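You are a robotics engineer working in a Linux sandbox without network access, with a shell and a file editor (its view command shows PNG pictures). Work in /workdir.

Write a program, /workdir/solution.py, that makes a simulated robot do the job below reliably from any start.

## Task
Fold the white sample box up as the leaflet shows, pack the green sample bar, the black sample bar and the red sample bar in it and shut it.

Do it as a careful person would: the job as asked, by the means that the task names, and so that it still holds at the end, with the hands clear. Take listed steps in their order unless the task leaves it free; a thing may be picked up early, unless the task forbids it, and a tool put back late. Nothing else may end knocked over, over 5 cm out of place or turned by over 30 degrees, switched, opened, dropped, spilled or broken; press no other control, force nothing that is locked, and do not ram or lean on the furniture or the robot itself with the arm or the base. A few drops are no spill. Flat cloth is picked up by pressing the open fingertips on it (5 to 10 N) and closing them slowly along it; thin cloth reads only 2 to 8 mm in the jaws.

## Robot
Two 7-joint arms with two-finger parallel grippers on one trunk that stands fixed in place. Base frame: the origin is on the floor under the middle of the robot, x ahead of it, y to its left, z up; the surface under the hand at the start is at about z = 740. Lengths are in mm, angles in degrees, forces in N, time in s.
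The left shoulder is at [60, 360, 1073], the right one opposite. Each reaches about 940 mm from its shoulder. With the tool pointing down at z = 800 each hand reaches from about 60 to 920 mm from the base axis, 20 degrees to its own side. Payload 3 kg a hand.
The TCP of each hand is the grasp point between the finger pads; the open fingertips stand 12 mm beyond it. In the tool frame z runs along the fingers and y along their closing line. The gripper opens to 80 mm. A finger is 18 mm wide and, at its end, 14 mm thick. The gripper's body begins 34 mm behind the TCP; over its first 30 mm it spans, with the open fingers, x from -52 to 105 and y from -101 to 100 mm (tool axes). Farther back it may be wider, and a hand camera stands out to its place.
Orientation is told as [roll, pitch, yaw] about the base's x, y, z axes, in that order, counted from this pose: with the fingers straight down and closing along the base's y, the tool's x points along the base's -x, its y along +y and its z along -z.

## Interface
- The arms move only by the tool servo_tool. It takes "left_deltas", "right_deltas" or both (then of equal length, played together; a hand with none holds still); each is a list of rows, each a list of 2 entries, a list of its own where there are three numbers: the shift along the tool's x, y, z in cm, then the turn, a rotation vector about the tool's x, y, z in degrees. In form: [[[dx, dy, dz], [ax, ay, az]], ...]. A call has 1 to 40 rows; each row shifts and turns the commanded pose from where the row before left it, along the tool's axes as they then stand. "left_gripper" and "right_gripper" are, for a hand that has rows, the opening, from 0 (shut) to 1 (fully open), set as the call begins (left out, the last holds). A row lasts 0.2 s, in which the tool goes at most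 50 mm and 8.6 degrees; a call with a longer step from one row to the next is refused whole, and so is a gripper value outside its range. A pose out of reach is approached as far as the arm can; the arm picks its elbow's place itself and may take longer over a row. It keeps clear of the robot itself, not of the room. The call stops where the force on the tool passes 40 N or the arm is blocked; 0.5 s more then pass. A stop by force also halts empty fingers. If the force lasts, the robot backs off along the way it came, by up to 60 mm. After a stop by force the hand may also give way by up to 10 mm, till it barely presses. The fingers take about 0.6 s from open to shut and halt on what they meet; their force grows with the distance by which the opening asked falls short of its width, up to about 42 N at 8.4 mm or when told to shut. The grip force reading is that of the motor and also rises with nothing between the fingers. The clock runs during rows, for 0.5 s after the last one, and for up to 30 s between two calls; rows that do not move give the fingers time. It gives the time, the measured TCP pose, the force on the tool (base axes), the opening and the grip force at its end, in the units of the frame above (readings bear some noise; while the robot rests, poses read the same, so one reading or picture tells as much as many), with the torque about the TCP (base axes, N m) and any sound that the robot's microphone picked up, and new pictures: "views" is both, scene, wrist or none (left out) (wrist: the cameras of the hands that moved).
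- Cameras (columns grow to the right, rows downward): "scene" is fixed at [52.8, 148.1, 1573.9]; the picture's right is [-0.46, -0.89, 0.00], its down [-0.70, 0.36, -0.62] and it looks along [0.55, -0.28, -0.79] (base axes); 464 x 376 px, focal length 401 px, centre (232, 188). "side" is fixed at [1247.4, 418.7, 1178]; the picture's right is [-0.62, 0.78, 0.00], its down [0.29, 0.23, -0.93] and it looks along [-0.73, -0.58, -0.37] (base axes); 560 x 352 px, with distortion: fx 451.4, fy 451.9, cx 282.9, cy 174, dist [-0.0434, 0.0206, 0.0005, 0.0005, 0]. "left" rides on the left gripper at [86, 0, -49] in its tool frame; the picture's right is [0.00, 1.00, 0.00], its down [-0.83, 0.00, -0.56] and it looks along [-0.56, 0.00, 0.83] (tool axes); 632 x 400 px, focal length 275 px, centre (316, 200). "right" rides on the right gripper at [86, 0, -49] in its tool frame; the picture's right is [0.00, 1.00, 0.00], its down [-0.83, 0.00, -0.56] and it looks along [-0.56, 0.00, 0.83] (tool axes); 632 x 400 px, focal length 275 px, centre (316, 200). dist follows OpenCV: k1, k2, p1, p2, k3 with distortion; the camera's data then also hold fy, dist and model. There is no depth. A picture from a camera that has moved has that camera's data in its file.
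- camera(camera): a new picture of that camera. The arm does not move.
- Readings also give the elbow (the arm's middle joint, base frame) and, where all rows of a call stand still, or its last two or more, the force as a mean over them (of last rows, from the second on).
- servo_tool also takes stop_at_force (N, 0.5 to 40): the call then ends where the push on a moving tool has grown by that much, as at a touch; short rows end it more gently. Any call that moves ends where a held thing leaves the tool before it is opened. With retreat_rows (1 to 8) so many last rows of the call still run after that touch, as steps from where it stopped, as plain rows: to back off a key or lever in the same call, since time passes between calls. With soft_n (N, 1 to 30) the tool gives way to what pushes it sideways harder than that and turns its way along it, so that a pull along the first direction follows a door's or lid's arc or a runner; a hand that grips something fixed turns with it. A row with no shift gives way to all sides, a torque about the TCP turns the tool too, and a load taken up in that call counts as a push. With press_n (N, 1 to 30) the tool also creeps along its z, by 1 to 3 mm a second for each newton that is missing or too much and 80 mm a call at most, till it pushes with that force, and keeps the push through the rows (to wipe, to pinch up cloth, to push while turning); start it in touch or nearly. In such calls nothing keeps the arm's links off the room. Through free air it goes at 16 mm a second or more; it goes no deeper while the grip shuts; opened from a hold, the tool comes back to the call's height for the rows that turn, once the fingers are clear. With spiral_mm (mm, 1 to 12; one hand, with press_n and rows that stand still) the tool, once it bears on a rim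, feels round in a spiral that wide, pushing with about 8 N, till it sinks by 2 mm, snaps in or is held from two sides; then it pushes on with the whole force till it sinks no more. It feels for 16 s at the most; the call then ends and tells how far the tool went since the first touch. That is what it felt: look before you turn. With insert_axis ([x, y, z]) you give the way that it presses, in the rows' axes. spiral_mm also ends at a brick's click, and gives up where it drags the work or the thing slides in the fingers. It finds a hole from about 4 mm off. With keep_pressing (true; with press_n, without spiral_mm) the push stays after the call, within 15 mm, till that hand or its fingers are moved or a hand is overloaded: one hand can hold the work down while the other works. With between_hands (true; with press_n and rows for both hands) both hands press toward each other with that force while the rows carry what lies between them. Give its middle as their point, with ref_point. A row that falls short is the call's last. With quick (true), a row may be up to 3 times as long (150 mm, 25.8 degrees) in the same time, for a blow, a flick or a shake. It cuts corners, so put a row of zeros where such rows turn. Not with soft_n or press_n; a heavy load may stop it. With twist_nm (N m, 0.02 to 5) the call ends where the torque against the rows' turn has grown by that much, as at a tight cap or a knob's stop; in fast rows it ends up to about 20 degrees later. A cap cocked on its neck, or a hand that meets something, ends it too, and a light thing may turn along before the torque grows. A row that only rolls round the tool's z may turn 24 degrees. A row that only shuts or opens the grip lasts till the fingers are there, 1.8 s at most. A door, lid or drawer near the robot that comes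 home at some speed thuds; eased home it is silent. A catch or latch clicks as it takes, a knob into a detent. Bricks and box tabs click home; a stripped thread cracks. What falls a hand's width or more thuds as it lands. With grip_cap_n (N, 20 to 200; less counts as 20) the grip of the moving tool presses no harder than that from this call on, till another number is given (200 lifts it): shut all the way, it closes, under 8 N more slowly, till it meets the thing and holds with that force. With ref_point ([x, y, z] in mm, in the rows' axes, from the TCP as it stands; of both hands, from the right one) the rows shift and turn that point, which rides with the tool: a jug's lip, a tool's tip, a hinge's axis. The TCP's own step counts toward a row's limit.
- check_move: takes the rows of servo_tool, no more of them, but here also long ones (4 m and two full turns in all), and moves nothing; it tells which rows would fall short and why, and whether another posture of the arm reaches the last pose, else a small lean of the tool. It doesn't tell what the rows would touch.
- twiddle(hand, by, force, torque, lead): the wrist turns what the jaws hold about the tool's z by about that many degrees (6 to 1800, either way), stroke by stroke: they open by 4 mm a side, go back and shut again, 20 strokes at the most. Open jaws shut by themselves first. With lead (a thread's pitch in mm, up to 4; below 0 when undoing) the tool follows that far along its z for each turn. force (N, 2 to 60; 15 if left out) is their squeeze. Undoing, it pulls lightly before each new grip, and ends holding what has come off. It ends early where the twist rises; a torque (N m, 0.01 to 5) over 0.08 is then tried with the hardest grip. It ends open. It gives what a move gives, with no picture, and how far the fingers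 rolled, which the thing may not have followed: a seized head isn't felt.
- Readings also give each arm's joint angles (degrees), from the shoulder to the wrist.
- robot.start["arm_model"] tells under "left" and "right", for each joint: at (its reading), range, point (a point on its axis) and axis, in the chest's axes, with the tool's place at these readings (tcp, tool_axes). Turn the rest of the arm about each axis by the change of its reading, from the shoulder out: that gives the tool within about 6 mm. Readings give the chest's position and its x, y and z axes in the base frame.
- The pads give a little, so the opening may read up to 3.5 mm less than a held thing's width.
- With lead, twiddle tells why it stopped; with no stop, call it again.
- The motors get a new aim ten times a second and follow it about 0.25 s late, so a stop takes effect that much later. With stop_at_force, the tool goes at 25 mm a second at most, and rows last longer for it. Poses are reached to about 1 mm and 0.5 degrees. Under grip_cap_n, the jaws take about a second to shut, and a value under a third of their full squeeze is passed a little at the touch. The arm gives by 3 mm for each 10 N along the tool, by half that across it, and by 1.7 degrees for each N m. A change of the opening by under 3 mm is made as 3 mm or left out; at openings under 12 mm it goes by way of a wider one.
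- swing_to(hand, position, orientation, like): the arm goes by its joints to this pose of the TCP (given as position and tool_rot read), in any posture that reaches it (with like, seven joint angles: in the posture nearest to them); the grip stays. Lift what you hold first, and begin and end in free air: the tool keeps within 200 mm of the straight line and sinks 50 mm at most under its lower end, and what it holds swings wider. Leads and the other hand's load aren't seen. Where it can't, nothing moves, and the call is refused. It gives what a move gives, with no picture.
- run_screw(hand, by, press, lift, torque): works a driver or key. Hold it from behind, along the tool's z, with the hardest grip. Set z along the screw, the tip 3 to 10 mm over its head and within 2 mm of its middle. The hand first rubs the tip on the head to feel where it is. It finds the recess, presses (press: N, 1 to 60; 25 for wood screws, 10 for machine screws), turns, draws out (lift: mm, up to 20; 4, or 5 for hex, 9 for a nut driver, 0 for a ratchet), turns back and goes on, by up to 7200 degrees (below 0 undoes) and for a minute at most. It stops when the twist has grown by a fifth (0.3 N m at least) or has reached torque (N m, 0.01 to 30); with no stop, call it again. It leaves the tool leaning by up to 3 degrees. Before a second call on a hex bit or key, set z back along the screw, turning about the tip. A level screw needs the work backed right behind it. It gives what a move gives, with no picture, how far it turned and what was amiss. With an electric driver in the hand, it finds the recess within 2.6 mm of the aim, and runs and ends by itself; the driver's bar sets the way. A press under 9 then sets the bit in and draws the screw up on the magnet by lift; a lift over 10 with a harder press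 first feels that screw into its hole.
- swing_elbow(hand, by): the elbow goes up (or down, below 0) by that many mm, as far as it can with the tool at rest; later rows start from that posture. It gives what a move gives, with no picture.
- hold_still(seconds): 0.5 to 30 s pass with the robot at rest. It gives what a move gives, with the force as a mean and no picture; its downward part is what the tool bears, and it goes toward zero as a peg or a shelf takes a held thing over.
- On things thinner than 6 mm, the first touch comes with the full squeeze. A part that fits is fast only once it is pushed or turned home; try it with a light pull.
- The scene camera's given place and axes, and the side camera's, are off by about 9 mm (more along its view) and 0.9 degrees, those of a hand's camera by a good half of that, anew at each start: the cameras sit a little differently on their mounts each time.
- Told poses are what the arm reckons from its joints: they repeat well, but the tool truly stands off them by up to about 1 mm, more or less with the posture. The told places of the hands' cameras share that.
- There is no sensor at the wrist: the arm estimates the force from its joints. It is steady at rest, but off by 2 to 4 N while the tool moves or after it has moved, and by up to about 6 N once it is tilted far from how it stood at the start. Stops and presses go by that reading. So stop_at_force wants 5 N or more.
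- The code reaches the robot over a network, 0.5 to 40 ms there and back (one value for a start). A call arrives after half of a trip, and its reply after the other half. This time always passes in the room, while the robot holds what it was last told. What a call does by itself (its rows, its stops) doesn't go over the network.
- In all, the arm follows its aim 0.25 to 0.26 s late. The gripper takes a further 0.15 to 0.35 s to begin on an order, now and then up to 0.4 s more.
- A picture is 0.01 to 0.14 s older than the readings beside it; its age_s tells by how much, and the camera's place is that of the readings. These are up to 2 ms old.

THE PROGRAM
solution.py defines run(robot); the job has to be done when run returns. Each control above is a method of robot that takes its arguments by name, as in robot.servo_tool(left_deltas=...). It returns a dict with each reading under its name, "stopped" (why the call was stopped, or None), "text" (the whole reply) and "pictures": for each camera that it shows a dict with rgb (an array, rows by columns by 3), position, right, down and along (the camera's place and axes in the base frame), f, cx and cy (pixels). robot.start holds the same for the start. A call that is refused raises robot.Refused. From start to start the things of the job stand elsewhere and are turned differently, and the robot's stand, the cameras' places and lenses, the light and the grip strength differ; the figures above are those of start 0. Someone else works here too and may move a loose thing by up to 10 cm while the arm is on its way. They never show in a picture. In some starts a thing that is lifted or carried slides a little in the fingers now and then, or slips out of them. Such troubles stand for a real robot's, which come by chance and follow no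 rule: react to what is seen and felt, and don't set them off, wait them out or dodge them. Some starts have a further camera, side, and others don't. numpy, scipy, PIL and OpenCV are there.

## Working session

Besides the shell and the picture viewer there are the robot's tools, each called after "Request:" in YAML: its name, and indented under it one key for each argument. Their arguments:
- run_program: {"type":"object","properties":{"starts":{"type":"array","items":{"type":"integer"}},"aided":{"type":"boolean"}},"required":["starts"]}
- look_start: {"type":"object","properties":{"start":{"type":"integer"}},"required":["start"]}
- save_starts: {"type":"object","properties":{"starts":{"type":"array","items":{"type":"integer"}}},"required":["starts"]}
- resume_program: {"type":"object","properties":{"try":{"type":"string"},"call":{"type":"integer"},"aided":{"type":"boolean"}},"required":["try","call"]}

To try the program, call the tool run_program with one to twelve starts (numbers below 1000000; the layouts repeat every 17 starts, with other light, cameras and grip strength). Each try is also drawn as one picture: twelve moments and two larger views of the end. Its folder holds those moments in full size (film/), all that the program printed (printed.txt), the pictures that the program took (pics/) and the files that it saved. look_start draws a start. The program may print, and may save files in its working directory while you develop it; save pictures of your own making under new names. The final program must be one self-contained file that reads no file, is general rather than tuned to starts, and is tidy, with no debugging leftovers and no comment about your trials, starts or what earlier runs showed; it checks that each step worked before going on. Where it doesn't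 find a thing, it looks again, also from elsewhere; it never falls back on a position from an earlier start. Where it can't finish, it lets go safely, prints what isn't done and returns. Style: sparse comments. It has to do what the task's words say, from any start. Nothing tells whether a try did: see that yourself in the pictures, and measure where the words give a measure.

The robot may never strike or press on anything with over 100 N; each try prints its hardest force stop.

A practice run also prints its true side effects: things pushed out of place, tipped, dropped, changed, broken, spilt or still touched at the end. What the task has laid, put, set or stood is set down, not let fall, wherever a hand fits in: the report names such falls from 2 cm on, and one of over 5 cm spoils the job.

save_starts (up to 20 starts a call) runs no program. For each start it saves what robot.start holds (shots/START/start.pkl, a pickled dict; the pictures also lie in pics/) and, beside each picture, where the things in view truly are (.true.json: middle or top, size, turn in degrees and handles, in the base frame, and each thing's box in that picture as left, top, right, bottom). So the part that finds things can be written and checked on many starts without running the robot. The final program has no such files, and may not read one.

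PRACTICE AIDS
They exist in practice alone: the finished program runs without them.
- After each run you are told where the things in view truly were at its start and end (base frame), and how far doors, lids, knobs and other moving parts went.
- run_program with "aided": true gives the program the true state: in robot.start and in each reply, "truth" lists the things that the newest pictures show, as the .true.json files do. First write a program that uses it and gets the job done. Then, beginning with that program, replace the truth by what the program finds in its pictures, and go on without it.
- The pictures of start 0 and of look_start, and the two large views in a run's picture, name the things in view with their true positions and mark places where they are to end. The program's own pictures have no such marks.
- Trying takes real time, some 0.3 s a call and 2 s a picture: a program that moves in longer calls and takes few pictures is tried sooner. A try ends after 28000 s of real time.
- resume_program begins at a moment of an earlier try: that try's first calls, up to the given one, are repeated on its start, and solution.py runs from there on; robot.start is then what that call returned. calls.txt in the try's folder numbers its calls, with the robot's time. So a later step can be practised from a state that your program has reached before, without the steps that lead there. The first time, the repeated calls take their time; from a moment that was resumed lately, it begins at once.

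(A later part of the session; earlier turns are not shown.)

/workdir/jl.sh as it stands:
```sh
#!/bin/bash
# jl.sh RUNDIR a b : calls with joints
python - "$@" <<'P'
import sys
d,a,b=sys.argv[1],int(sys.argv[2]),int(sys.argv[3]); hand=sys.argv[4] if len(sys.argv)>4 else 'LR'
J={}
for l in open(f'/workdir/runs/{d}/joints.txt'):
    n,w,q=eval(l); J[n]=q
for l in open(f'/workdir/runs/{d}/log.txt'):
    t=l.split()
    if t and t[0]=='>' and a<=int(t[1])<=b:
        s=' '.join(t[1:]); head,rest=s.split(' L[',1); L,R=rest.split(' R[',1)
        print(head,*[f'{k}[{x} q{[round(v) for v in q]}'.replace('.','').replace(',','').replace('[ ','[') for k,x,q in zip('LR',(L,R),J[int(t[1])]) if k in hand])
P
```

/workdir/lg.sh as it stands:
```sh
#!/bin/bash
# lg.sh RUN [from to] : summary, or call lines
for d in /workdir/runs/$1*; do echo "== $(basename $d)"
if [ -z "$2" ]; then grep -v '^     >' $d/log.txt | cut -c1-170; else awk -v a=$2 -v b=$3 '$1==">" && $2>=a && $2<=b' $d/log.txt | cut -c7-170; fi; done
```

```bash
cd /workdir && cat src/b_eyes.py
```

```text
def mirrored(half):
    return half + [(u, -v) for u, v in half[::-1]]


def strip(u0, u1, v):
    return mirrored([(u0, v), (u1, v)])


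# Each panel of the flat blank: parent, a point on its crease, the way it extends, its outline.
PANELS = {
    'base': (None, None, None, strip(-BASE_U, BASE_U, BASE_V)),
    'front': ('base', (BASE_U, 0), 0, strip(BASE_U, 120, 96.5)),
    'top': ('front', (120, 0), 0, strip(120, 126.5, 94)),
    'inner': ('top', (126.5, 0), 0, mirrored([(126.5, 94), (168, 91.5)])),
    'back': ('base', (-BASE_U, 0), 180, strip(-BASE_U, -120, 96.5)),
    'lid': ('back', (-120, 0), 180, strip(-120, -262.5, LID_V)),
    'flap': ('lid', (-262.5, 0), 180, mirrored([(-262.5, 88.5), (-299, 77)])),
}
for _s in HANDS:
    for _part, _parent, _crease, _heading, _shape in (
            (('side', _s), 'base', (0, BASE_V), 90, [(-74, 96.5), (74, 96.5), (74, 140), (-74, 140)]),
            (('ear', _s, 1), ('side', _s), (74, 0), 0,
             [(74, 99), (129.5, 99), (129.5, 128.5), (109, 138.5), (74, 138.5)]),
            (('ear', _s, -1), ('side', _s), (-74, 0), 180,
             [(-74, 99), (-124.5, 99), (-124.5, 128.5), (-104, 138.5), (-74, 138.5)]),
            (('wing', _s), 'lid', (0, LID_V), 90,
             [(-124, 92), (-130, 104), (-142, 115.5), (-163, 127.5), (-244, 128), (-259, 92)])):
        PANELS[_part] = (_parent, (_crease[0], _s * _crease[1]), _s * _heading, [(u, _s * v) for u, v in _shape])
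HINGES = [part for part in PANELS if part != 'base']
SWING = {'side': 115, 'ear': 125, 'front': 100, 'top': 110, 'inner': 115,
         'back': 95, 'lid': 100, 'flap': 125, 'wing': 100}


def soft(x, zero, one):
    return np.clip((x - zero) / (one - zero), 0, 1)


def sample(image, pixels):
    return cv2.remap(image, pixels.astype(np.float32), None, cv2.INTER_LINEAR, borderMode=cv2.BORDER_REPLICATE)


def grid(xs, ys):
    return np.array([(x, y) for x in xs for y in ys], float)


def around(value, span, step):
    return np.arange(value - span, value + span + step / 2, step)


def slab(outline, height):
    """The lower and the upper face of a flat piece, with six corners each."""
    outline = list(outline) + [outline[-1]] * (6 - len(outline))
    return np.array([[(u, v, z) for u, v in outline] for z in (0, height)], float)


def rim(slabs, is_cut, spacing):
    """Points along the outlines of slabs: rows of slab, corner, share of the way to the next, cut or creased."""
    rows = []
    for k, (face, _) in enumerate(slabs):
        for i in range(6):
            ends = face[[i, (i + 1) % 6], :2]
            n = int(np.linalg.norm(ends[1] - ends[0]) / spacing)
            rows += [(k, i, (j + 0.5) / n, is_cut(k, ends)) for j in range(n)]
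    return [np.array(column) for column in zip(*rows)]


def is_cut_edge(k, ends):
    part = list(PANELS)[k]
    creases = [PANELS[hinge][1:3] for hinge in HINGES if part in (hinge, PANELS[hinge][0])]
    return not any(np.abs((ends - point) @ cs(heading)).max() < 1 for point, heading in creases)


BLANK = np.array([slab(panel[3], CARD) for panel in PANELS.values()])
BLANK_RIM = rim(BLANK, is_cut_edge, 5)
BRICK = slab(strip(-BAR[0] / 2, BAR[0] / 2, BAR[1] / 2), BAR[2])[:, :4].reshape(8, 3)
HALO = (BRICK - 9 * UP) * (1 + 10 / BAR) + 9 * UP
PAGE = slab([(-211, 0), (211, 0), (211, -302), (-211, -302)], 1)[None]
PAGE_RIM = rim(PAGE, lambda k, ends: True, 6)
LEAFLET = PAGE @ rx(-60).T + 3 * UP


def folded(angle):
    """The blank's panels in the box frame, folded by these hinge angles."""
    placed = {'base': (np.eye(3), np.zeros(3))}
    for part in HINGES:
        parent, crease, heading, _ = PANELS[part]
        turn, point = rz(heading) @ ry(-angle[part]) @ rz(-heading), vec(*crease, CARD / 2)
        axes, origin = placed[parent]
        placed[part] = axes @ turn, origin + axes @ (point - turn @ point)
    return np.array([flat @ axes.T + origin for flat, (axes, origin) in zip(BLANK, placed.values())])


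def differ(angle, other):
    change = {part: angle[part] - other[part] for part in HINGES}
    change['inner'] += change.pop('top')  # the wall top is too narrow to be read by itself
    return max(map(abs, change.values()))


class Camera:
    def __init__(self):
        self.mount = np.zeros(6)  # shift and turn from its told place
        self.wood = vec(-0.16, -0.33, -0.57)  # log colour of the wood against white card
        self.white = np.log(vec(190, 190, 190))


class Picture:
    """One view of a hand camera, with its colours taken relative to the table's wood."""

    ROWS = 268  # the fingers show below this row

    def __init__(self, shot, camera):
        self.camera = camera
        self.position = np.array(shot['position'], float)
        self.axes = np.stack([shot['right'], shot['down'], shot['along']], 1)
        self.lens = vec(shot['f'], shot.get('fy', shot['f'])), vec(shot['cx'], shot['cy']) - 0.5
        self.dist = shot.get('dist')
        self.settle()
        log = np.log(np.asarray(shot['rgb'])[:self.ROWS].astype(np.float32) + 4)
        warm, mid = log[..., 0] - log[..., 2], log[..., 1] - log[..., 2]
        wood = (warm > 0.25) & (mid > 0.35 * warm) & (mid < 0.8 * warm) & (log[..., 0] > 4.2)
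        if wood.sum() > 3000:
            camera.white = np.median(log[wood], 0) - camera.wood
        self.colour = cv2.GaussianBlur(log - camera.white.astype(np.float32), (0, 0), 0.8)
        red, green, blue = np.moveaxis(self.colour, -1, 0)
        self.light, self.warm, self.green = (red + green + blue) / 3, red - blue, green - (red + blue) / 2
        self.tones = np.dstack([self.light, -2.5 * self.warm])
        self.wood = (soft(self.warm, 0.15, 0.3) * soft(self.warm, 0.75, 0.6) * soft(self.green, -0.07, -0.02)
                     * soft(self.green, 0.16, 0.1) * soft(self.light, -1.4, -1.1))
        grey = soft(np.abs(self.warm) + np.abs(self.green), 0.3, 0.17)
        self.card = (grey * (soft(self.light, -0.6, -0.3) - 0.3 * soft(self.light, -0.9, -1.3))
                     - (1 - grey) * (0.3 + 0.7 * soft(self.light, -0.95, -0.6)))
        self.glare = grey * soft(self.light, -0.9, -0.6)
        self.marble = {'green': soft(self.green, 0.13, 0.22) * soft(np.abs(self.warm + 0.2), 0.45, 0.3),
                       'black': (soft(np.abs(self.green), 0.16, 0.1) * soft(self.light, -0.55, -0.75)
                                 * soft(self.light + 5 * self.warm, -0.85, -1.2)),
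                       'red': soft(self.green, -0.09, -0.18) * soft(self.warm, 0.15, 0.3)}

    def settle(self):
        """Applies the camera's offset on its mount."""
        self.eye = self.position + self.axes @ self.camera.mount[:3]
        self.eye_axes = self.axes @ about(self.camera.mount[3:])

    def project(self, points):
        local = (points - self.eye) @ self.eye_axes
        xy = local[..., :2] / np.maximum(local[..., 2:], 20)
        if self.dist is not None:
            k1, k2, _, _, k3 = self.dist
            r2 = np.minimum((xy ** 2).sum(-1, keepdims=True), 2.5)
            xy = xy * (1 + r2 * (k1 + r2 * (k2 + r2 * k3)))
        return xy * self.lens[0] + self.lens[1]

    def sees(self, pixels, margin=0):
        return ((pixels >= margin) & (pixels <= np.array(self.light.shape[::-1]) - 1 - margin)).all(-1)

    def shows(self, bar):
        return self.sees(self.project(bar.world(BRICK[4:])), -2).all()

    def pick(self, image, pixels):
        """Nearest pixel values; 0 outside the picture."""
        index = np.clip(np.rint(pixels), 0, np.array(image.shape[1::-1]) - 1).astype(int)
        return image[index[..., 1], index[..., 0]] * self.sees(pixels)

    def cover(self, solids):
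        """The mask of the pixels that these convex solids cover."""
        mask = np.zeros(self.light.shape, np.uint8)
        for pixels in self.project(np.asarray(solids)):
            cv2.fillConvexPoly(mask, cv2.convexHull(np.rint(pixels.reshape(-1, 2) * 8).astype(np.int32)), 1, shift=3)
        return mask > 0

    def sharpness(self, solid):
        """How much of a convex solid's outline lies on an edge."""
        hull = cv2.convexHull(self.project(solid).astype(np.float32))[:, 0]
        sides = np.roll(hull, -1, 0) - hull
        lengths = np.linalg.norm(sides, axis=1)
        points = hull[:, None] + sides[:, None] * np.linspace(0.05, 0.95, 12)[:, None]
        normal = (sides @ [[0, -2], [2, 0]] / lengths[:, None])[:, None]
        inner, outer = (sample(self.colour, points + d) for d in (-normal, normal))
        return np.average(soft(np.linalg.norm(inner - outer, axis=-1), 0.2, 0.7).mean(1), weights=lengths)


class Edges:
    """The points on the outlines of card faces at which a picture should show an edge."""

    def __init__(self, picture, slabs, rim):
        owner, corner, t, cut = rim
        across = slabs[:, 1, 0] - slabs[:, 0, 0]
        upper = ((picture.eye - slabs[:, 0, 0]) * across).sum(1) > 0
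        faces = slabs[np.arange(len(slabs)), upper.astype(int)]
        facing = across * np.where(upper, 1, -1)[:, None] / np.linalg.norm(across, axis=1, keepdims=True)
        sides = np.roll(faces, -1, 1) - faces
        outward = np.cross(sides, facing[:, None])
        outward *= np.sign(((faces - faces.mean(1, keepdims=True)) * outward).sum(-1, keepdims=True))
        outward /= np.linalg.norm(outward, axis=-1, keepdims=True) + 1e-9
        points = faces[owner, corner] + sides[owner, corner] * t[:, None]
        pixels = picture.project(points)
        along = picture.project(points + 0.01 * sides[owner, corner]) - pixels
        normal = along @ [[0, -1], [1, 0]] / (np.linalg.norm(along, axis=1, keepdims=True) + 1e-9)
        normal *= np.sign(((picture.project(points + outward[owner, corner]) - pixels) * normal).sum(1, keepdims=True))

        # Where each line of sight crosses each face's plane, and how far inside its outline.
        rays = points - picture.eye
        slope = rays @ facing.T
        depth = ((faces[:, 0] - picture.eye) * facing).sum(1) / np.where(np.abs(slope) < 1e-6, 1e-6, slope)
        beyond = (((picture.eye - faces) * outward).sum(-1)
                  + depth[..., None] * (rays @ outward.reshape(-1, 3).T).reshape(len(rays), -1, 6))
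        inside = np.where(outward.any(-1), beyond, -np.inf).max(-1) < np.where(cut, 2.5, -1)[:, None]
        inside[np.arange(len(owner)), owner] = False
        hidden = (inside & (depth > 0) & (depth < 0.996)).any(1)
        backed = picture.pick(picture.cover(faces), pixels + 2.5 * normal)
        brown = cut & ((rays * outward[owner, corner]).sum(1) < -0.45 * np.linalg.norm(rays, axis=1))
        shown = ~hidden & picture.sees(pixels, 3)

        # A cut edge shows as a brown strip; with card behind it, its far side is an edge too.
        near, far = np.flatnonzero(shown & (brown | ~backed)), np.flatnonzero(shown & brown & backed)
        keep = np.r_[near, far]
        self.picture, self.normal, self.cut = picture, np.r_[normal[near], -normal[far]], cut[keep]
        self.at = owner[keep], np.r_[upper[owner[near]], ~upper[owner[far]]].astype(int), corner[keep], t[keep, None]

    def pixels(self, slabs):
        owner, face, corner, t = self.at
        return self.picture.project(slabs[owner, face, corner] * (1 - t) + slabs[owner, face, (corner + 1) % 6] * t)

    def contrast(self, slabs, reach):
        """How much lighter or greyer it is inside than outside, at whole pixel offsets up to `reach`."""
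        at = self.pixels(slabs)[:, None] + self.normal[:, None] * np.arange(-reach - 1, reach + 2)[:, None]
        if not len(at):
            return np.zeros((0, 2 * reach + 1))
        tones = sample(self.picture.tones, at)
        return np.linalg.norm(np.maximum(tones[:, :-2] - tones[:, 2:], 0), axis=-1)

    def match(self, slabs, reach):
        """Where the picture has its edge near each point, and how far that can be trusted."""
        contrast = self.contrast(slabs, reach + 1)
        offsets = np.arange(-reach, reach + 1)
        peak = (contrast[:, 1:-1] >= contrast[:, :-2]) & (contrast[:, 1:-1] >= contrast[:, 2:])
        strength = peak * np.minimum(contrast[:, 1:-1], 0.6)
        best = np.argmax(strength * (1 - 0.5 * np.abs(offsets) / reach), 1)
        rows = np.arange(len(best))
        low, mid, high = (contrast[rows, best + k] for k in range(3))
        offset = offsets[best] + np.clip(0.5 * (high - low) / np.maximum(2 * mid - low - high, 1e-3), -0.5, 0.5)
        trust = soft(strength[rows, best], 0.1, 0.45) * np.where(self.cut, 1, 0.5)
        return self.pixels(slabs) + self.normal * offset[:, None], trust


def refine(pictures, model, rim, values, spread, reaches):
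    """Fits a model's outlines to the pictures' edges.

    `model` turns values into slabs; `spread` is how far each value is expected to be off.
    Returns the values and the share of the outline that lies on an edge.
    """
    values = expected = np.array(values, float)
    for reach in reaches:
        slabs = model(values)
        found = [(edges, *edges.match(slabs, reach)) for edges in (Edges(picture, slabs, rim) for picture in pictures)]
        trust = np.concatenate([weight for _, _, weight in found])
        if len(trust) < 20:
            return values, 0.0

        def misses(values):
            slabs = model(values)
            return np.concatenate([((edges.pixels(slabs) - target) * edges.normal).sum(1)
                                   for edges, target, _ in found])

        def residuals(x):
            miss, scale = misses(expected + spread * x), 0.25 * reach + 0.2
            return np.r_[trust * scale * np.sign(miss) * np.sqrt(np.log1p((miss / scale) ** 2)), 0.5 * x]

        values = expected + spread * least_squares(residuals, (values - expected) / spread, max_nfev=12, ftol=1e-4).x
    return values, np.mean((np.abs(misses(values)) < 1.3) & (trust > 0.1))


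def search(pictures, terms, places, yaws):
    """Scores frames on a grid; `terms` pair points of the frame with a map of each picture.

    Returns the frames at the best places, best first.
    """
    if not len(places):
        return []
    places = np.c_[places, np.zeros(len(places))]
    scores = np.zeros((len(yaws), len(places)))
    for points, of in terms:
        maps = [cv2.GaussianBlur(of(picture).astype(np.float32), (0, 0), 1.2) for picture in pictures]
        for i, yaw in enumerate(yaws):
            world = Frame(0, 0, yaw).world(points) + places[:, None]
            for picture, image in zip(pictures, maps):
                scores[i] += picture.pick(image, picture.project(world)).mean(1)
    best, left = [], scores.max(0)
    while len(best) < 4 and np.isfinite(left).any():
        k = left.argmax()
        best.append(Frame(*places[k, :2], yaws[scores[:, k].argmax()]))
        left[np.linalg.norm(places - places[k], axis=1) < 35] = -np.inf
    return best


def climb(score, values, steps, shrinks):
    """Raises a score by changing one value at a time, in ever smaller steps."""
    values, best = np.array(values, float), score(values)
    for step in [np.diag(steps) / 2 ** k for k in range(shrinks)]:
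        for _ in range(12):
            before = best
            for change in [*step, *-step]:
                better = score(values + change)
                if better > best:
                    values, best = values + change, better
            if best == before:
                break
    return values, best


class BoxFit:
    """Fits the box's place and hinge angles to a pair of pictures."""

    def __init__(self, pictures, bars, expected):
        self.pictures, self.expected = pictures, expected
        bricks = np.reshape([bar.world(BRICK) for bar in bars], (-1, 8, 3))
        self.bases = [np.where(picture.cover(bricks), -picture.card, picture.card) for picture in pictures]

    def area(self, slabs):
        """How well the colours agree: card where the box is, but for the bars that lie in view on its base."""
        total = 0
        for picture, base in zip(self.pictures, self.bases):
            others = picture.cover(slabs[1:])
            total += picture.card[others].sum() + base[picture.cover(slabs[:1]) & ~others].sum()
        return total

    def score(self, box, angle):
        slabs = box.world(folded(angle))
        contrast = np.vstack([Edges(picture, slabs, BLANK_RIM).contrast(slabs, 1) for picture in self.pictures])
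        lines = soft((contrast * (0.8, 1, 0.8)).max(1), 0.05, 0.35) - 0.4
        surprise = sum(min(abs(angle[part] - self.expected[part]) / 25, 1) for part in HINGES)
        return self.area(slabs) / 60 + lines.sum() - 12 * surprise

    def place(self, box, angle):
        slabs = folded(angle)
        values, _ = climb(lambda p: self.area(Frame(*p).world(slabs)), (*box.xy, box.yaw), (8, 8, 3), 3)
        frames = [self.settle(frame, angle, [], (5, 3))[0] for frame in (box, Frame(*values))]
        return max(frames, key=lambda frame: self.score(frame, angle))

    def settle(self, box, angle, parts, reaches):
        def angles(values):
            return {**angle, **dict(zip(parts, values[3:]))}

        values, share = refine(self.pictures, lambda p: Frame(*p[:3]).world(folded(angles(p))), BLANK_RIM,
                               [*box.xy, box.yaw] + [angle[part] for part in parts],
                               np.r_[9, 9, 3, [2.5] * len(parts)], reaches)
        return Frame(*values[:3]), angles(values), share

    def swing(self, box, angle, part):
        def turned(values):
            return max(({**angle, part: a} for a in values), key=lambda other: self.score(box, other))

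        most = SWING[part if isinstance(part, str) else part[0]]
        coarse = turned([angle[part], *range(0, most + 1, 5)])[part]
        return turned(np.clip(around(coarse, 3, 1.5), 0, most))

    def fit(self, box, angle, parts):
        box = self.place(box, angle)
        for _ in range(2):
            start = angle
            for part in parts:
                angle = self.swing(box, angle, part)
            if differ(angle, start) < 10:
                break
            box = self.place(box, angle)
        box, angle, share = self.settle(box, angle, parts, (3, 2))
        return self.score(box, angle), share, box, angle


class Bar(Frame):
    """The frame of a bar's underside; xy is under its middle, and z is 0 when it lies on the table."""

    def __init__(self, x, y, yaw, z=0.0, roll=0.0, pitch=0.0):
        super().__init__(x, y, yaw, z)
        self.values = vec(x, y, yaw, z, roll, pitch)
        self.axes = self.axes @ ry(pitch) @ rx(roll)
        self.origin = self.origin + BAR[2] / 2 * (UP - self.axes[:, 2])
        self.level = z < 9 and max(abs(roll), abs(pitch)) < 8


class BarFit:
    """Fits a bar of one colour to the pictures in which it lies in full view."""

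    def __init__(self, pictures, name, guess):
        self.views = [(picture, np.dstack([picture.marble[name], picture.wood, picture.glare]).astype(np.float32))
                      for picture in pictures if picture.shows(guess)]

    def cues(self, bar):
        """The shares of its colour, of wood and of glare on the bar's top and round it, and its outline's sharpness."""
        rows = []
        for picture, maps in self.views:
            top, body, halo = (picture.cover([bar.world(solid)]) for solid in (BRICK[4:], BRICK, HALO))
            rows.append([*cv2.mean(maps, top.view(np.uint8))[:3], *cv2.mean(maps, (halo & ~body).view(np.uint8))[:3],
                         picture.sharpness(bar.world(BRICK))])
        return np.mean(rows, 0)

    def fit(self, guess, steps):
        free = np.flatnonzero(steps)

        def bar(values):
            full = guess.values.copy()
            full[free] = values
            return Bar(*full)

        def score(values):
            return self.cues(bar(values)) @ (1, -1, 0, -0.6, 0.6, 0, 0.6) - np.abs(bar(values).values[4:]).max() // 50

        values, best = climb(score, guess.values[free], np.take(steps, free), 4)
        return best, bar(values)

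    def best(self, guess):
        """The fitted bar and a rating from 0 to 1. Its height and tilt need two views."""
        if not self.views:
            return 0, None
        if len(self.views) == 1:
            _, bar = self.fit(guess, (4, 4, 6, 0, 0, 0))
        else:
            score, bar = self.fit(Bar(*guess.values[:4]), (4, 4, 6, 4, 0, 0))
            if bar.z > 7:
                starts = [Bar(*bar.values[:4], *tilt) for tilt in ((0, 25), (0, -25), (25, 0), (-25, 0))]
                tilted = max((self.fit(start, (4, 4, 6, 4, 8, 8)) for start in starts), key=lambda fit: fit[0])
                bar = tilted[1] if tilted[0] > score + 0.03 else bar
            else:
                _, bar = self.fit(Bar(*bar.values[:3]), (1, 1, 2, 0, 0, 0))
        return self.cues(bar) @ (0.6, -0.6, 0.2, -0.6, 0, 0, 0.4) - 0.1 * (not bar.level), bar


class Eyes:
    def __init__(self, robot):
        self.robot = robot
        self.cameras = {h: Camera() for h in HANDS}

    def picture(self, h):
        return Picture(self.robot.camera(camera=HANDS[h])['pictures'][HANDS[h]], self.cameras[h])

    @staticmethod
    def box_terms(angle):
        faces = folded(angle)[:, 1]
        inside = (0.8 * faces + 0.2 * faces.mean(1, keepdims=True)).reshape(-1, 3)
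        ring = np.unique([(*(corner[:2] + d), 0) for corner in faces.reshape(-1, 3)
                          for d in ((18, 0), (-18, 0), (0, 18), (0, -18))], axis=0)
        hulls = [cv2.convexHull(face[:, :2].astype(np.float32)) for face in faces]
        clear = [max(cv2.pointPolygonTest(hull, tuple(p[:2]), True) for hull in hulls) < -12 for p in ring]
        return [(inside, lambda picture: picture.card), (ring[clear], lambda picture: -picture.card)]

    def find_box(self, pictures, angle, places, yaws):
        terms = self.box_terms(angle)
        box = search(pictures, terms, places, yaws)[0]
        return search(pictures, terms, box.xy + grid(around(0, 24, 6), around(0, 24, 6)), around(box.yaw, 10, 2))[0]

    def calibrate(self, pictures, box):
        """Finds how the cameras sit on their mounts and how they show white, from several views of the flat blank."""
        def model(values):
            self.cameras[1].mount, self.cameras[-1].mount = values[3:9], values[9:]
            for picture in pictures:
                picture.settle()
            return Frame(*values[:3]).world(BLANK)

        values, share = refine(pictures, model, BLANK_RIM, np.r_[box.xy, box.yaw, np.zeros(12)],
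                               np.r_[20, 20, 5, [4, 4, 9, 0.5, 0.5, 0.5] * 2], (16, 12, 9, 6, 3, 2))
        model(values)
        if share < 0.7:
            return None
        box = Frame(*values[:3])
        for camera in self.cameras.values():
            tint = np.median(np.vstack([picture.colour[picture.cover(box.world(BLANK))]
                                        for picture in pictures if picture.camera is camera]), 0)
            camera.wood -= tint - tint.mean()
        return box

    def read_box(self, pictures, box, likely, parts, bars):
        """The box's frame and these hinges' angles, or None; `likely` lists sets of angles, the expected first."""
        fitter = BoxFit(pictures, bars, likely[0])
        guesses = [angle for k, angle in enumerate(likely) if all(differ(angle, other) > 20 for other in likely[:k])]
        fits = [fitter.fit(box, angle, parts) for angle in guesses]
        if max(share for _, share, _, _ in fits) < 0.7:
            near = box.xy + grid(around(0, 140, 20), around(0, 140, 20))
            fits += [fitter.fit(self.find_box(pictures, angle, near, around(box.yaw, 48, 8)), angle, parts)
                     for angle in guesses]
        _, share, box, angle = max(fits, key=lambda fit: fit[0])
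        return (box, angle) if share > 0.6 else None

    @staticmethod
    def table_edge(pictures, point, across, along):
        """The outermost place where the wood ends; a view from outside also shows the table's side."""
        found = []
        lines = [np.array([[(*point(a + d * across.step, b), TABLE) for b in along] for a in across]) for d in (-2, 2)]
        for picture in pictures:
            inner, outer = map(picture.project, lines)
            step = picture.pick(picture.wood, inner) - picture.pick(picture.wood, outer)
            score = np.convolve((step * picture.sees(inner) * picture.sees(outer)).mean(1), np.ones(5) / 5, 'same')
            if score.max() > 0.25:
                found.append(score.argmax())
        return across[int(np.percentile(found, 30))] if found else None

    def table_edges(self, pictures):
        left = self.table_edge(pictures, lambda y, x: (x, y), range(-100, 300, 2), range(300, 850, 10))
        if left is None:
            return None, None
        return left, self.table_edge(pictures, lambda x, y: (x, y), range(400, 100, -2), range(left - 300, left, 10))

    @staticmethod
    def find_leaflets(pictures):
        """The leaflets on either side of the bars; each frame lies under the middle of one's lower edge."""
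        leaflets = []
        for end, xs in ((1, range(600, 900, 6)), (-1, range(800, 1100, 6))):
            page = [(x, 9) for x in range(-120, 0, 14)] + [(-7, z) for z in (20, 35, 50, 70, 90)]
            table = [(x, 10) for x in range(-120, 20, 14)] + [(14, y) for y in (0, -10, -20)]
            terms = [(np.array([(end * x, -0.58 * z, z + 3) for x, z in page]), lambda picture: picture.card),
                     (np.array([(end * x, y, 0) for x, y in table]), lambda picture: -picture.card)]
            corner = search(pictures, terms, grid(xs, range(-560, -150, 6)), range(-20, 21, 4))[0]
            values, share = refine(pictures, lambda p: Frame(*p).world(LEAFLET), PAGE_RIM,
                                   (*corner.world((-211 * end, 0, 0))[:2], corner.yaw), vec(9, 9, 3), (6, 3, 2))
            if share > 0.3:
                leaflets.append(Frame(*values))
        return leaflets

    @staticmethod
    def find_bar(pictures, name, places, known):
        """The bar of this colour, where it was known to be or at one of the places, or None."""
        fits = [(0.5, None)]
        if known is not None:
            rating, bar = BarFit(pictures, name, known).best(known)
            unmoved = bar is not None and np.linalg.norm(bar.xy - known.xy) < 8
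            if unmoved and rating > 0.5:
                return bar
            fits.append((rating + 0.1 * unmoved, bar))
        height = np.full(len(places), TABLE + BAR[2])
        places = places[np.max([p.pick(p.marble[name], p.project(np.c_[places, height])) for p in pictures], 0) > 0.5]
        top = np.c_[grid((-38, -30, -10, 10, 30, 38), (-15, 0, 15)), np.full(18, BAR[2])]
        ring = np.c_[np.r_[grid((-30, 0, 30), (-33, 33)), grid((-56, 56), (-10, 10))], np.full(10, 12)]
        terms = [(top, lambda p: p.marble[name] - p.wood), (ring, lambda p: -0.6 * p.marble[name])]
        guesses = [Bar(*frame.xy, frame.yaw) for frame in search(pictures, terms, places, range(0, 180, 10))]
        fits += [BarFit(pictures, name, guess).best(guess) for guess in guesses]
        return max(fits, key=lambda fit: fit[0])[1]
```

```bash
cd /workdir && cat src/z_dev.py; cat dry2.py; cat wb.py; ls
```

```text
# ---- dev shim
import pickle, time, copy, builtins
def print(*a):
    t=' '.join(map(str,a)); open('log.txt','a').write(t+'\n')
    if t.startswith(('DONE','NOT DONE')): builtins.print(t[:150])
NAMES={'front':'front wall','top':'wall top','inner':'inner wall','back':'back wall','lid':'lid','flap':'lid flap'}
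SHORT={'front':'fw','top':'wt','inner':'iw','back':'bw','lid':'lid','flap':'lf'}
for s_,n_,c_ in ((1,'right','+'),(-1,'left','-')):
    NAMES.update({('side',s_):n_+' side',('wing',s_):n_+' lid wing',('ear',s_,1):n_+' front ear',('ear',s_,-1):n_+' back ear'})
    SHORT.update({('side',s_):'s'+c_,('wing',s_):'w'+c_,('ear',s_,1):'fe'+c_,('ear',s_,-1):'be'+c_})
np.set_printoptions(precision=0,suppress=True,linewidth=200)
def truebox(T,old=None):
    b=T.get('white sample box')
    if b is None: return old
    c=np.array(b['centre'][:2]); d=[]
    for a,z in (('right side','left side'),('right front ear','left front ear'),('right back ear','left back ear')):
        a,z=(T.get('white sample box '+k) for k in (a,z))
        if a and z and abs(a['now']-z['now'])<20: d.append(np.array(a['pivot'][:2])-z['pivot'][:2])
    y0=wrap(b['yaw']-90,180); yaw=bearing(np.sum(d,0))-90 if d else y0
    return Frame(*c,np.clip(yaw,y0-.5,y0+.5))
class Spy:
    def __init__(s,robot,n=0):
        s.r=robot; s.start=robot.start; s.Refused=robot.Refused; s.n=n; s.T={}; s.all={}; s.shots=[]; s.t=0; s.verbose=False
    def __getattr__(s,name):
        f=getattr(s.r,name)
        def g(**k):
            s.n+=1; r=f(**k); s.t=r.get('time',s.t)
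            if name=='camera':
                new={t['name']:t for t in r.get('truth',[])}; s.T.update(new); s.all.update(new); s.shots.append((s.n,k['camera']))
            else:
                s.T={}
                if r.get('stopped') and not (s.job.doing.startswith('packing') and 'as was asked' in r['stopped']): print('   !',s.n,r['stopped'][:70])
                if 'out of reach' in r.get('text',''): print('   ?',s.n,[l[:300] for l in r['text'].splitlines() if 'out of reach' in l])
                if 'passed its limit' in (r.get('stopped') or ''):
                    for h in HANDS: print('     ',HANDS[h],np.array(r[HANDS[h]+'_position']),np.array(r[HANDS[h]+'_joint angles']),np.array(r[HANDS[h]+'_ft_force']),np.array(r[HANDS[h]+'_moment'])*10)
                    for c in ('scene','side'):
                        if c in s.start['pictures'] or s.verbose:
                            try: s.n+=1; s.r.camera(camera=c)
                            except s.Refused: s.n-=1
                if s.job.box is not None:
                    b=s.job.box; import traceback
                    w=[x for x in traceback.extract_stack()[:-1] if x.name not in('go','move','servo','grip','wait','<lambda>','lean','g')][-1]
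                    o=''
                    for h in HANDS:
                        if 1:
                            R=Rotation.from_euler('xyz',r[HANDS[h]+'_tool_rot'],degrees=True).as_matrix()@DOWN
                            o+=f" {HANDS[h][0].upper()}{b.local(r[HANDS[h]+'_position']+R@TIP)} F{np.array(r[HANDS[h]+'_ft_force'])@b.axes} g{r[HANDS[h]+'_grip_width']:.0f}"
                    if s.verbose>1:
                        q=s.r.camera(camera='scene'); s.n+=1; T={t['name']:t for t in q.get('truth',[])}
                        o+=' '+' '.join(f"{SHORT[p]}={T['white sample box '+NAMES[p]]['now']:.0f}" for p in WATCH if 'white sample box '+NAMES[p] in T)
                        if 'white sample box' in T: o+=f" box{b.local(T['white sample box']['centre'])[:2]}"
                    print('     >',s.n,w.name,' '.join(o.split()),*[l for l in r['text'].splitlines() if 'heard' in l])
                    open('joints.txt','a').write(repr((s.n,w.name,[list(map(float,r[HANDS[h]+'_joint angles'])) for h in HANDS]))+'\n')
            return r
        return g
def run(robot):
    state=None
    if RESUME: state=[l for l in pickle.load(open(f'/workdir/runs/{RESUME[0]}/looks.pkl','rb')) if l['call']<=RESUME[1]][-1]
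    spy=Spy(robot,RESUME[1] if RESUME else 0); job=spy.job=Job(spy); job.doing='survey'; job.attempt=0; E=job.eyes; looks=[]; last={}
    true_angle=dict.fromkeys(HINGES,0.0)
    KEEP=('box','angle','seen','bars','left_edge','near_edge','locked','leaflets')
    def truth_box(pictures,box,angle,*a):
        angle=angle[0] if isinstance(angle,list) else angle
        return truebox(spy.T,box),{p:float(spy.T.get('white sample box '+NAMES[p],{'now':angle[p]})['now']) for p in HINGES}
    def truth_bar(pictures,name,*a,**k):
        t=spy.T.get(name+' sample bar')
        if t is None: print('   no truth for',name); t=spy.all.get(name+' sample bar')
        return t and Bar(*t['centre'][:2],a[1].yaw+wrap(t['yaw']+90-a[1].yaw,180),t['foot_top_z'][0]-TABLE)
    if 'box' in TRUTH: E.read_box=truth_box
    if 'bar' in TRUTH: E.find_bar=truth_bar
    elif 'truth' in robot.start:
        fb=E.find_bar
        def find_bar(pictures,name,*a,**k):
            b=fb(pictures,name,*a,**k); t=spy.T.get(name+' sample bar')
            if t:
                e=None if b is None else np.r_[b.xy-t['centre'][:2],b.z+TABLE-t['foot_top_z'][0],wrap(b.yaw-t['yaw']-90,180)]
                if (e is not None and np.abs(e).max()>5) or (e is None and (len(pictures)==1 or t['centre'][0]<job.box.xy[0]+170)): print('   bar error',spy.n,name,e,t['centre'],t['tilt'])
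            return b
        E.find_bar=find_bar
    look=job.look
    def look2(**k):
        before=dict(box=(*job.box.xy,job.box.yaw),angle=dict(job.angle)); t0=time.process_time(); look(**k); cpu=time.process_time()-t0
        tb,ta=truth_box(None,job.box,job.angle) if spy.T else (job.box,job.angle)
        ch=' '.join(f'{SHORT[p]}={ta[p]:.0f}' for p in HINGES if abs(ta[p]-last.get(p,0))>=3)
        for p in HINGES:
            if abs(ta[p]-last.get(p,0))>=3: last[p]=ta[p]
        err=' '.join(f'{SHORT[p]}{job.angle[p]-ta[p]:+.0f}' for p in HINGES if abs(job.angle[p]-ta[p])>(8 if p not in ('top','inner') else 25))
        e=np.r_[job.box.xy-tb.xy,job.box.yaw-tb.yaw]
        if np.abs(e*[1,1,2]).max()>2.4: err+=f' box{e}'
        print(spy.n,f'{spy.t:.0f}s',job.doing.split(' ',1)[-1][-14:],job.attempt,f'({tb.xy[0]:.0f},{tb.xy[1]:.0f},{tb.yaw:.0f})',ch,'ERR '+err if err else '',f'cpu{cpu:.0f}' if cpu>20 else '')
        looks.append(dict(call=spy.n,shots=spy.shots[-len(job.pictures):],before=before,truth=dict(spy.T),doing=job.doing,cams={h:dict(copy.deepcopy(vars(c))) for h,c in E.cameras.items()},clicks=job.arms.clicks,
            state={k:dump(getattr(job,k,None)) for k in KEEP}))
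        pickle.dump(looks,open('looks.pkl','wb'))
    def dump(x):
        if isinstance(x,Bar): return ('B',*x.values)
        if isinstance(x,Frame): return ('F',*x.xy,x.yaw,x.z)
        if isinstance(x,dict): return {k:dump(v) for k,v in x.items()}
        return [dump(v) for v in x] if isinstance(x,list) else x
    def undump(x):
        if isinstance(x,tuple): return (Frame if x[0]=='F' else Bar)(*x[1:])
        if isinstance(x,dict): return {k:undump(v) for k,v in x.items()}
        return [undump(v) for v in x] if isinstance(x,list) else x
    job.look=look2
    pic=E.picture; shots=[]
    def picture(h):
        p=pic(h); shots.append((spy.n,h,job.doing,{k:v for k,v in spy.T.items() if 'bar' in k or 'leaflet' in k or k=='white sample box'})); pickle.dump(shots,open('shots.pkl','wb')); return p
    E.picture=picture
    fl=E.find_leaflets
    def find_leaflets(P):
        L=fl(P); l=spy.all.get('sample box leaflet'); l=l and Frame(*l['centre'][:2],l['yaw']+180); (len(L)<2 or l is None or np.linalg.norm(L[0].world((211,0,0))[:2]-l.world((211,96.5,0))[:2])>8) and print('   leaflets',[x.world((211,0,0))[:2] for x in L],l and (l.world((211,96.5,0))[:2],round(wrap(l.yaw)))); return L
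    E.find_leaflets=find_leaflets
    step=job.step
    def step2(name,*a,**k):
        if any(x in name for x in STOP): raise Stuck('dev stop')
        spy.verbose=max([v for x,v in VERBOSE.items() if x in name],default=0); step(name,*a,**k)
    job.step=step2
    if state:
        for k,v in state['state'].items(): setattr(job,k,undump(v))
        for h in HANDS: vars(E.cameras[h]).update(state['cams'][h])
        job.arms.clicks=state['clicks']; job.survey=lambda:None
        if 'front' in state['doing'] and not job.locked: job.mishaps=[{'front': 45, 'top': 50, 'inner': i} for i in (20, 60)]
    try: experiment(job,spy) if 'experiment' in globals() else job.work(); print('DONE',round(spy.t))
    except (Stuck,Blocked,robot.Refused) as why: job.let_go(); print('NOT DONE',job.doing,why)
    except Exception as why:
        import traceback; print(traceback.format_exc()[-900:]); print('NOT DONE crash',repr(why))
"kinematic dry run of src: python dry2.py starts margin"
import sys,json,numpy as np,geo,arm,traceback
from tools import load,truth
from scipy.spatial.transform import Rotation as Rot
G={}; exec(''.join(open(f'src/{f}.py').read() for f in ('a_base','b_eyes','c_job')),G); globals().update({k:v for k,v in G.items() if k[0]!='_'})
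MARGIN=int(sys.argv[2]) if len(sys.argv)>2 else 8
geo.pts.__defaults__=(14,)
KEY={'front':'fw','top':'wt','inner':'iw','back':'bw','lid':'lid','flap':'lf'}
for s_,n in ((1,'r'),(-1,'l')): KEY.update({('side',s_):n+'s',('wing',s_):n+'lw',('ear',s_,1):n+'fe',('ear',s_,-1):n+'be'})
class Fake:
    class Refused(Exception): pass
    def __init__(s,n):
        s.start=load(n); s.r=dict(s.start); s.T=truth(n); s.t=0; s.calls=0; s.g={1:80,-1:80}; s.worst={}
        s.p={h:(np.array(s.r[HANDS[h]+'_position']),Rot.from_euler('xyz',s.r[HANDS[h]+'_tool_rot'],degrees=True).as_matrix()@DOWN) for h in HANDS}
        l=s.T['sample box leaflet']; s.leaf=Frame(*l['centre'][:2],l['yaw']+180)
    def reply(s):
        s.calls+=1
        for h,(p,R) in s.p.items():
            s.r[HANDS[h]+'_position']=p; s.r[HANDS[h]+'_tool_rot']=Rot.from_matrix(R@DOWN).as_euler('xyz',degrees=True)
            f=s.where()[0]
            s.r[HANDS[h]+'_grip_width']=(s.g[h]>5)*s.g[h] or (40 if f=='carry_bar' else 9 if f in('pinch_front','seat_tabs') else 0)
        s.r['text']=''; return dict(s.r)
    def where(s):
        st=[f for f in traceback.extract_stack() if f.filename=='<string>' and f.name not in('go','move','servo','grip','step','work','<lambda>','run','lean')]
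        return (st[-1].name,st[-1].lineno-NB) if st else ('',0)
    def hold_still(s,seconds): s.t+=seconds; return s.reply()
    def servo_tool(s,**k):
        hs=[h for h in HANDS if HANDS[h]+'_deltas' in k]; n=len(k[HANDS[hs[0]]+'_deltas']); assert 1<=n<=40; s.t+=.5
        for h in hs:
            if HANDS[h]+'_gripper' in k: s.g[h]=80*k[HANDS[h]+'_gripper']; assert 0<=s.g[h]<=80
        for i in range(n):
            d=0
            for h in hs:
                a,b=map(np.array,k[HANDS[h]+'_deltas'][i]); p,R=s.p[h]; assert np.linalg.norm(a)<=5 and np.linalg.norm(b)<=8.6,(a,b,s.where())
                s.p[h]=p+R@a*10,R@about(b); d=max(d,np.linalg.norm(a)*10)
            s.t+=max(.2,d/25 if 'stop_at_force' in k else 0)
            if i%3==1 or i==n-1: s.check(hs,i%6==1 or i==n-1)
        return s.reply()
    def note(s,kind,val,what,lim):
        if val<lim:
            key=(s.job.doing[-12:],kind); what=(what,*s.where())
            if key not in s.worst or val<s.worst[key][0]: s.worst[key]=(round(val),what)
    def check(s,hs,full):
        d=geo.handhand(s.p[1],s.g[1],s.p[-1],s.g[-1]); s.note('hh',*d,MARGIN)
        for h in hs:
            p,R=s.p[h]
            for k,P in geo.cloud(s.g[h]).items():
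                Q=s.leaf.local(P@R.T+p); a=np.array([0,-169,265.])/314; w=Q-[0,96,0]; t=np.clip(w@a,0,314)
                d=np.linalg.norm(w-t[:,None]*a-np.c_[np.clip(w[:,0],-210,210),0*t,0*t],axis=1).min(); s.note('leaf',d,k,25)
            b=s.job.box
            if b is not None and p[2]<1000:
                c,e=geo.handcard(b.local(p),b.axes.T@R,s.g[h],{KEY[k]:v for k,v in s.job.angle.items()},-2000); s.note('card',*c,min(MARGIN,4)); s.job.doing.startswith('raising') or s.note('table',*e,MARGIN)
        if full:
            Q={}
            for h in HANDS:
                if h in hs or h not in s.Q: s.Q[h]=arm.nominal(HANDS[h],*s.p[h])
                Q[h],e=s.Q[h]; s.note('reach',-e,(h,Q[h].round().tolist()),-.5); s.note('j6',Q[h][5],h,-12); s.note('j4',Q[h][3],h,50); s.note('j4max',174-Q[h][3],h,5)
            for a in arm.armarm(Q[1],Q[-1]): s.note('arm',a[0],a[1:],185 if 'fore' in a else 135)
    Q={}
NB=len((open('src/a_base.py').read()+open('src/b_eyes.py').read()).splitlines())
def lean(s,dirs,force,first,limit,enough=None):
    if limit==22: s.clicks=2
    s.move({h:[shifted(s.aim[h],d*(5 if d[2] else min(first,5)))] for h,d in dirs.items()},rest=8); return first+7 if first>2 else 4
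Arms.lean=lean; Arms.straighten=lambda s,h,p:None
mv=Arms.move
def move(s,*a,**k): mv(s,*a,**k); return bool(k.get('feel'))
Arms.move=move
for n in map(int,sys.argv[1].split(',')):
    r=Fake(n); job=r.job=Job(r); T=r.T; b=T['white sample box']; box0=Frame(*b['centre'][:2],b['yaw']-90)
    bars={k:Bar(*T[k+' sample bar']['centre'][:2],T[k+' sample bar']['yaw']+90) for k in SLOTS}
    class Pic:
        wood=np.ones((4,4)); shows=lambda s,b:True; cover=lambda s,x:np.zeros((4,4),bool); project=lambda s,p:p[:,:2]; pick=lambda s,i,p:np.zeros(len(p))
    E=job.eyes; E.picture=lambda *a:Pic(); E.find_box=lambda *a:box0; E.calibrate=lambda *a:box0; E.table_edges=lambda p:map(int,json.load(open('edges.json'))[str(n)])
    E.read_box=lambda p,box,angle,*a:(box,dict(angle[0])); E.find_bar=lambda p,name,*a:bars[name]
    E.find_leaflets=lambda p:[Frame(*r.leaf.world((0,96.5,0))[:2],r.leaf.yaw)]
    def wrap_(name,after):
        f=getattr(job,name)
        def g(*a): out=f(*a); after(out,*a); return out
        setattr(job,name,g)
    at=lambda v:Bar(*job.box.world((-3,v,0))[:2],0,3)
    wrap_('carry_bar',lambda o,h,k:bars.update({k:at(SLOTS[k])})); wrap_('spread',lambda o,*a:bars.update(green=at(60),black=at(-60)))
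    wrap_('free_spot',lambda o,k,bar,p:(bars.update({k:Bar(*o,bar.yaw)}),print('  slide',k,bar.xy.round(),o.round())))
    if len(sys.argv)>3: ff=job.fold_front; job.fold_front=lambda:(job.angle.update(zip(('front','top','inner'),map(int,sys.argv[3].split(',')))),ff())
    import os
    def again(name,first):
        f=getattr(job,name)
        def g(*a):
            job.angle.update(first(*a)); f(*a)
        setattr(job,name,g)
    R=float(os.environ.get('R',0))
    if R:
        again('fold_side',lambda s:{('side',s):60*R}); again('fold_ear',lambda s,f:{('ear',s,f):60*R}); again('fold_flap',lambda:{'flap':84*R})
        again('fold_wing',lambda s:{('wing',s):37*R}); again('raise_back',lambda:{'back':28*R}); again('lower_lid',lambda:{'back':28+49*R,'lid':59*R*R})
    job.doing="survey"; job.work()
    print('start',n,'time',round(r.t),'calls',r.calls)
    for k,v in r.worst.items():
        if k[1] in ('leaf','reach','arm','hh','j4','j4max') or 'front' in k[0] or 'ear' in k[0] or 'back' in k[0]: print('  ',k,v)
import sys,numpy as np,arm
G={}; exec(''.join(open(f'src/{f}.py').read() for f in ('a_base','b_eyes','c_job')),G); globals().update({k:v for k,v in G.items() if k[0]!='_'})
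A=Arms.__new__(Arms)
def bends(h,poses,n=4):
    out=[]
    for a,b in zip(poses,poses[1:]):
        for k in range(n+1 if b is poses[-1] else n):
            q,e=arm.nominal(HANDS[h],*A.between(h,a,b,k/n)); j5,j6=q[4],q[5]
            if j6<0: j5,j6=wrap(j5+180),-j6
            out.append(f'{j6:.0f}@{j5:.0f}')
    return ' '.join(out)
if __name__=='__main__':
  holder=rz(-42)@ry(-12)@sideways(-1,17)
  for x,y in ((509,-99),(470,-94),(505,-43),(505,57)):
    B=Frame(x,y); sb=B.pose((-30,-250,330),sideways(-1))
    old=[B.pose((-50,-12,25),holder),B.pose((-100,-120,110),holder),B.pose((-100,-140,140),holder),sb]
    new=[B.pose((-50,-12,25),holder),B.pose((-85,-85,110),rz(-30)@sideways(-1,27)),B.pose((-70,-160,260),sideways(-1,20)),sb]
    print(x,y,'old',bends(-1,old,3)); print('        new',bends(-1,new,3))
arm.py
dev37.py
dry.py
dry2.py
e.py
ed73.py
ed73b.py
edges.json
edges.py
geo.py
j6.py
jl.sh
last.sh
le.py
lg.sh
lib.py
lk.py
mk.py
odd.sh
pics
runs
s1.py
sh.py
shots
solution.py
src
src_bak53
src_bak63
src_bak65
src_bak70
src_bak75
start0
t1.py
t10.py
t2.py
t3.py
t4.py
t5.py
t6.py
t7.py
t8.py
t9.py
tidy1.py
tools.py
v
vt.py
wb.py
wb2.py
wt.py
```

```bash
cd /workdir && ./lg.sh 075_start58 | tail -32; ./jl.sh 075_start58 340 362 L; ./lg.sh 075_start53 | head -32
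```

```text
323 728s the green bar 1 (544,59,0)   
338 756s the green bar 2 (545,59,0)   
packing the black bar: no bar under the finger
353 784s the black bar 1 (545,59,0)   
   ? 358 ['left hand out of reach, approached as far as the arm can: row 1 (row 1: the arm is stretched; short by 20.0 mm and 0.0 degrees)']
packing the black bar: out of reach
367 811s the black bar 2 (545,59,0)   
   ? 372 ['left hand out of reach, approached as far as the arm can: row 1 (row 1: the arm is stretched; short by 22.0 mm and 0.0 degrees)']
packing the black bar: out of reach
381 835s the black bar 3 (545,59,0)   
   ? 386 ['left hand out of reach, approached as far as the arm can: row 1 (row 1: the arm is stretched; short by 23.0 mm and 0.0 degrees)']
packing the black bar: out of reach
395 860s the black bar 4 (545,59,0)   
   ? 400 ['left hand out of reach, approached as far as the arm can: row 1 (row 1: the arm is stretched; short by 21.0 mm and 0.0 degrees)']
packing the black bar: out of reach
409 885s the black bar 5 (545,59,0)   
   ? 414 ['left hand out of reach, approached as far as the arm can: row 1 (row 1: the arm is stretched; short by 22.0 mm and 0.0 degrees)']
packing the black bar: out of reach
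423 909s the black bar 6 (545,59,0)   
   ? 428 ['left hand out of reach, approached as far as the arm can: row 1 (row 1: the arm is stretched; short by 19.0 mm and 0.0 degrees)']
packing the black bar: out of reach
436 933s the black bar 7 (545,59,0)   
   ? 441 ['left hand out of reach, approached as far as the arm can: row 1 (row 1: the arm is stretched; short by 22.0 mm and 0.0 degrees)']
packing the black bar: out of reach
449 956s the black bar 8 (545,59,0)   
   ? 454 ['left hand out of reach, approached as far as the arm can: row 1 (row 1: the arm is stretched; short by 23.0 mm and 0.0 degrees)']
packing the black bar: out of reach
463 981s the black bar 9 (545,59,0)   
   ? 468 ['left hand out of reach, approached as far as the arm can: row 1 (row 1: the arm is stretched; short by 18.0 mm and 0.0 degrees)']
packing the black bar: out of reach
477 1005s the black bar 10 (545,59,0)   
NOT DONE packing the black bar it did not work after several tries
340 hover L[-32 250 330] F[-1 -1 0] g47 q[15 -16 -8 134 -2 62 -82]
342 slide_bar L[-32 250 330] F[-2 -0 1] g47 q[15 -16 -8 134 -2 62 -82]
343 slide_bar L[-32 250 330] F[-2 -0 0] g47 q[15 -16 -8 134 -2 62 -82]
344 slide_bar L[-32 250 330] F[-2 -0 0] g47 q[15 -16 -8 134 -2 62 -82]
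345 let_go L[-32 250 330] F[-2 0 1] g57 q[15 -16 -8 134 -2 62 -82]
346 let_go L[-32 250 330] F[-2 -0 1] g57 q[15 -16 -8 134 -2 62 -82]
347 let_go L[-32 250 330] F[-2 -0 1] g57 q[15 -16 -8 134 -2 62 -82]
348 view L[-51 134 281] F[-1 0 -0] g57 q[20 -11 1 138 0 54 -69]
351 view L[49 136 379] F[-1 1 2] g57 q[19 0 -1 110 0 70 -73]
354 slide_bar L[50 135 380] F[-0 0 2] g0 q[19 0 -1 109 0 71 -73]
355 hover L[273 12 82] F[-2 1 -1] g0 q[28 59 -14 89 -21 -21 -152]
357 slide_bar L[369 -21 52] F[-1 1 -0] g0 q[19 94 5 25 -10 10 -176]
358 slide_bar L[368 -20 50] F[-1 1 -1] g0 q[20 92 2 29 -6 8 -176]
359 let_go L[332 -7 80] F[-1 2 -1] g0 q[21 69 -1 68 -2 -9 -177]
360 let_go L[331 -7 199] F[-3 1 1] g0 q[21 53 0 78 0 -3 -179]
361 view L[-51 136 279] F[-1 -0 -0] g0 q[45 -13 -24 138 -7 54 -64]
362 straighten L[-51 135 280] F[-0 -0 -1] g0 q[21 -12 0 138 0 54 -69]
== 075_start53
17 23s survey 0 (540,-101,-7)   
25 38s up a side 0 (506,-49,-1) lf=3  
47 88s up a side 1 (508,-51,-1) s+=74  
55 105s up a side 0 (502,-45,-0)   
75 152s up a side 1 (503,-43,0) s-=78  
89 195s in an ear 1 (504,-42,0) be+=77  
103 237s in an ear 1 (505,-42,0) be-=79  
118 280s in an ear 1 (505,-43,0) fe+=80  
133 322s in an ear 1 (505,-43,0) fe-=79  
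   ! 160 stopped in row 2 (left hand): the force on the tool passed its limit a
      left [573. -18. 795.] [ 37.  39.  -1. 106.   2.  36. -54.] [-2. -2.  7.] [ 2. -0. -1.]
      right [ 417. -174.  892.] [ -9.  -6.  38. 156.   7.  30. -26.] [ 1. -1. -2.] [ 1.  1. -1.]
rolling over the front wall: stopped in row 2 (left hand): the force on the tool passed its limit at 49 N (the readings are from after the stop); the commanded pose is no
172 392s the front wall 1 (439,-46,2) fw=48 wt=49 iw=9  cpu28
   ! 190 stopped in row 1 (left hand): the force on the tool passed its limit a
      left [508. -20. 785.] [ 51.  34. -10. 119.  11.  27. -55.] [-1.  0.  3.] [ 0. -1. -1.]
      right [277. -73. 759.] [ 40.  20.  17. 161.  28.  -5. -64.] [2. 1. 2.] [-1.  1. -2.]
rolling over the front wall: stopped in row 1 (left hand): the force on the tool passed its limit at 51 N (the readings are from after the stop); the commanded pose is no
204 465s the front wall 2 (438,-46,2) iw=12  
   ! 222 stopped in row 1 (left hand): the force on the tool passed its limit a
      left [508. -20. 784.] [ 53.  34. -12. 118.  13.  28. -56.] [-0. -1.  2.] [ 2. -2. -1.]
      right [278. -73. 757.] [ 41.  21.  17. 160.  30.  -6. -66.] [ 1. -0.  0.] [ 1.  1. -0.]
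rolling over the front wall: stopped in row 1 (left hand): the force on the tool passed its limit at 48 N (the readings are from after the stop); the commanded pose is no
236 523s the front wall 3 (436,-46,2) iw=18  
275 604s the front wall 4 (436,-48,2) fw=89 wt=81 iw=98 s+=89 fe+=90 s-=89 fe-=90  
285 628s a back ear 0 (577,-44,-0)   
300 659s a back ear 1 (577,-44,0) be+=92  
315 690s a back ear 1 (578,-44,1) be-=92  
339 745s up the flap 1 (581,-50,-1) lf=98  
359 788s up a wing 1 (582,-48,0) w+=46  
378 829s up a wing 1 (582,-50,-1) w-=44  
```

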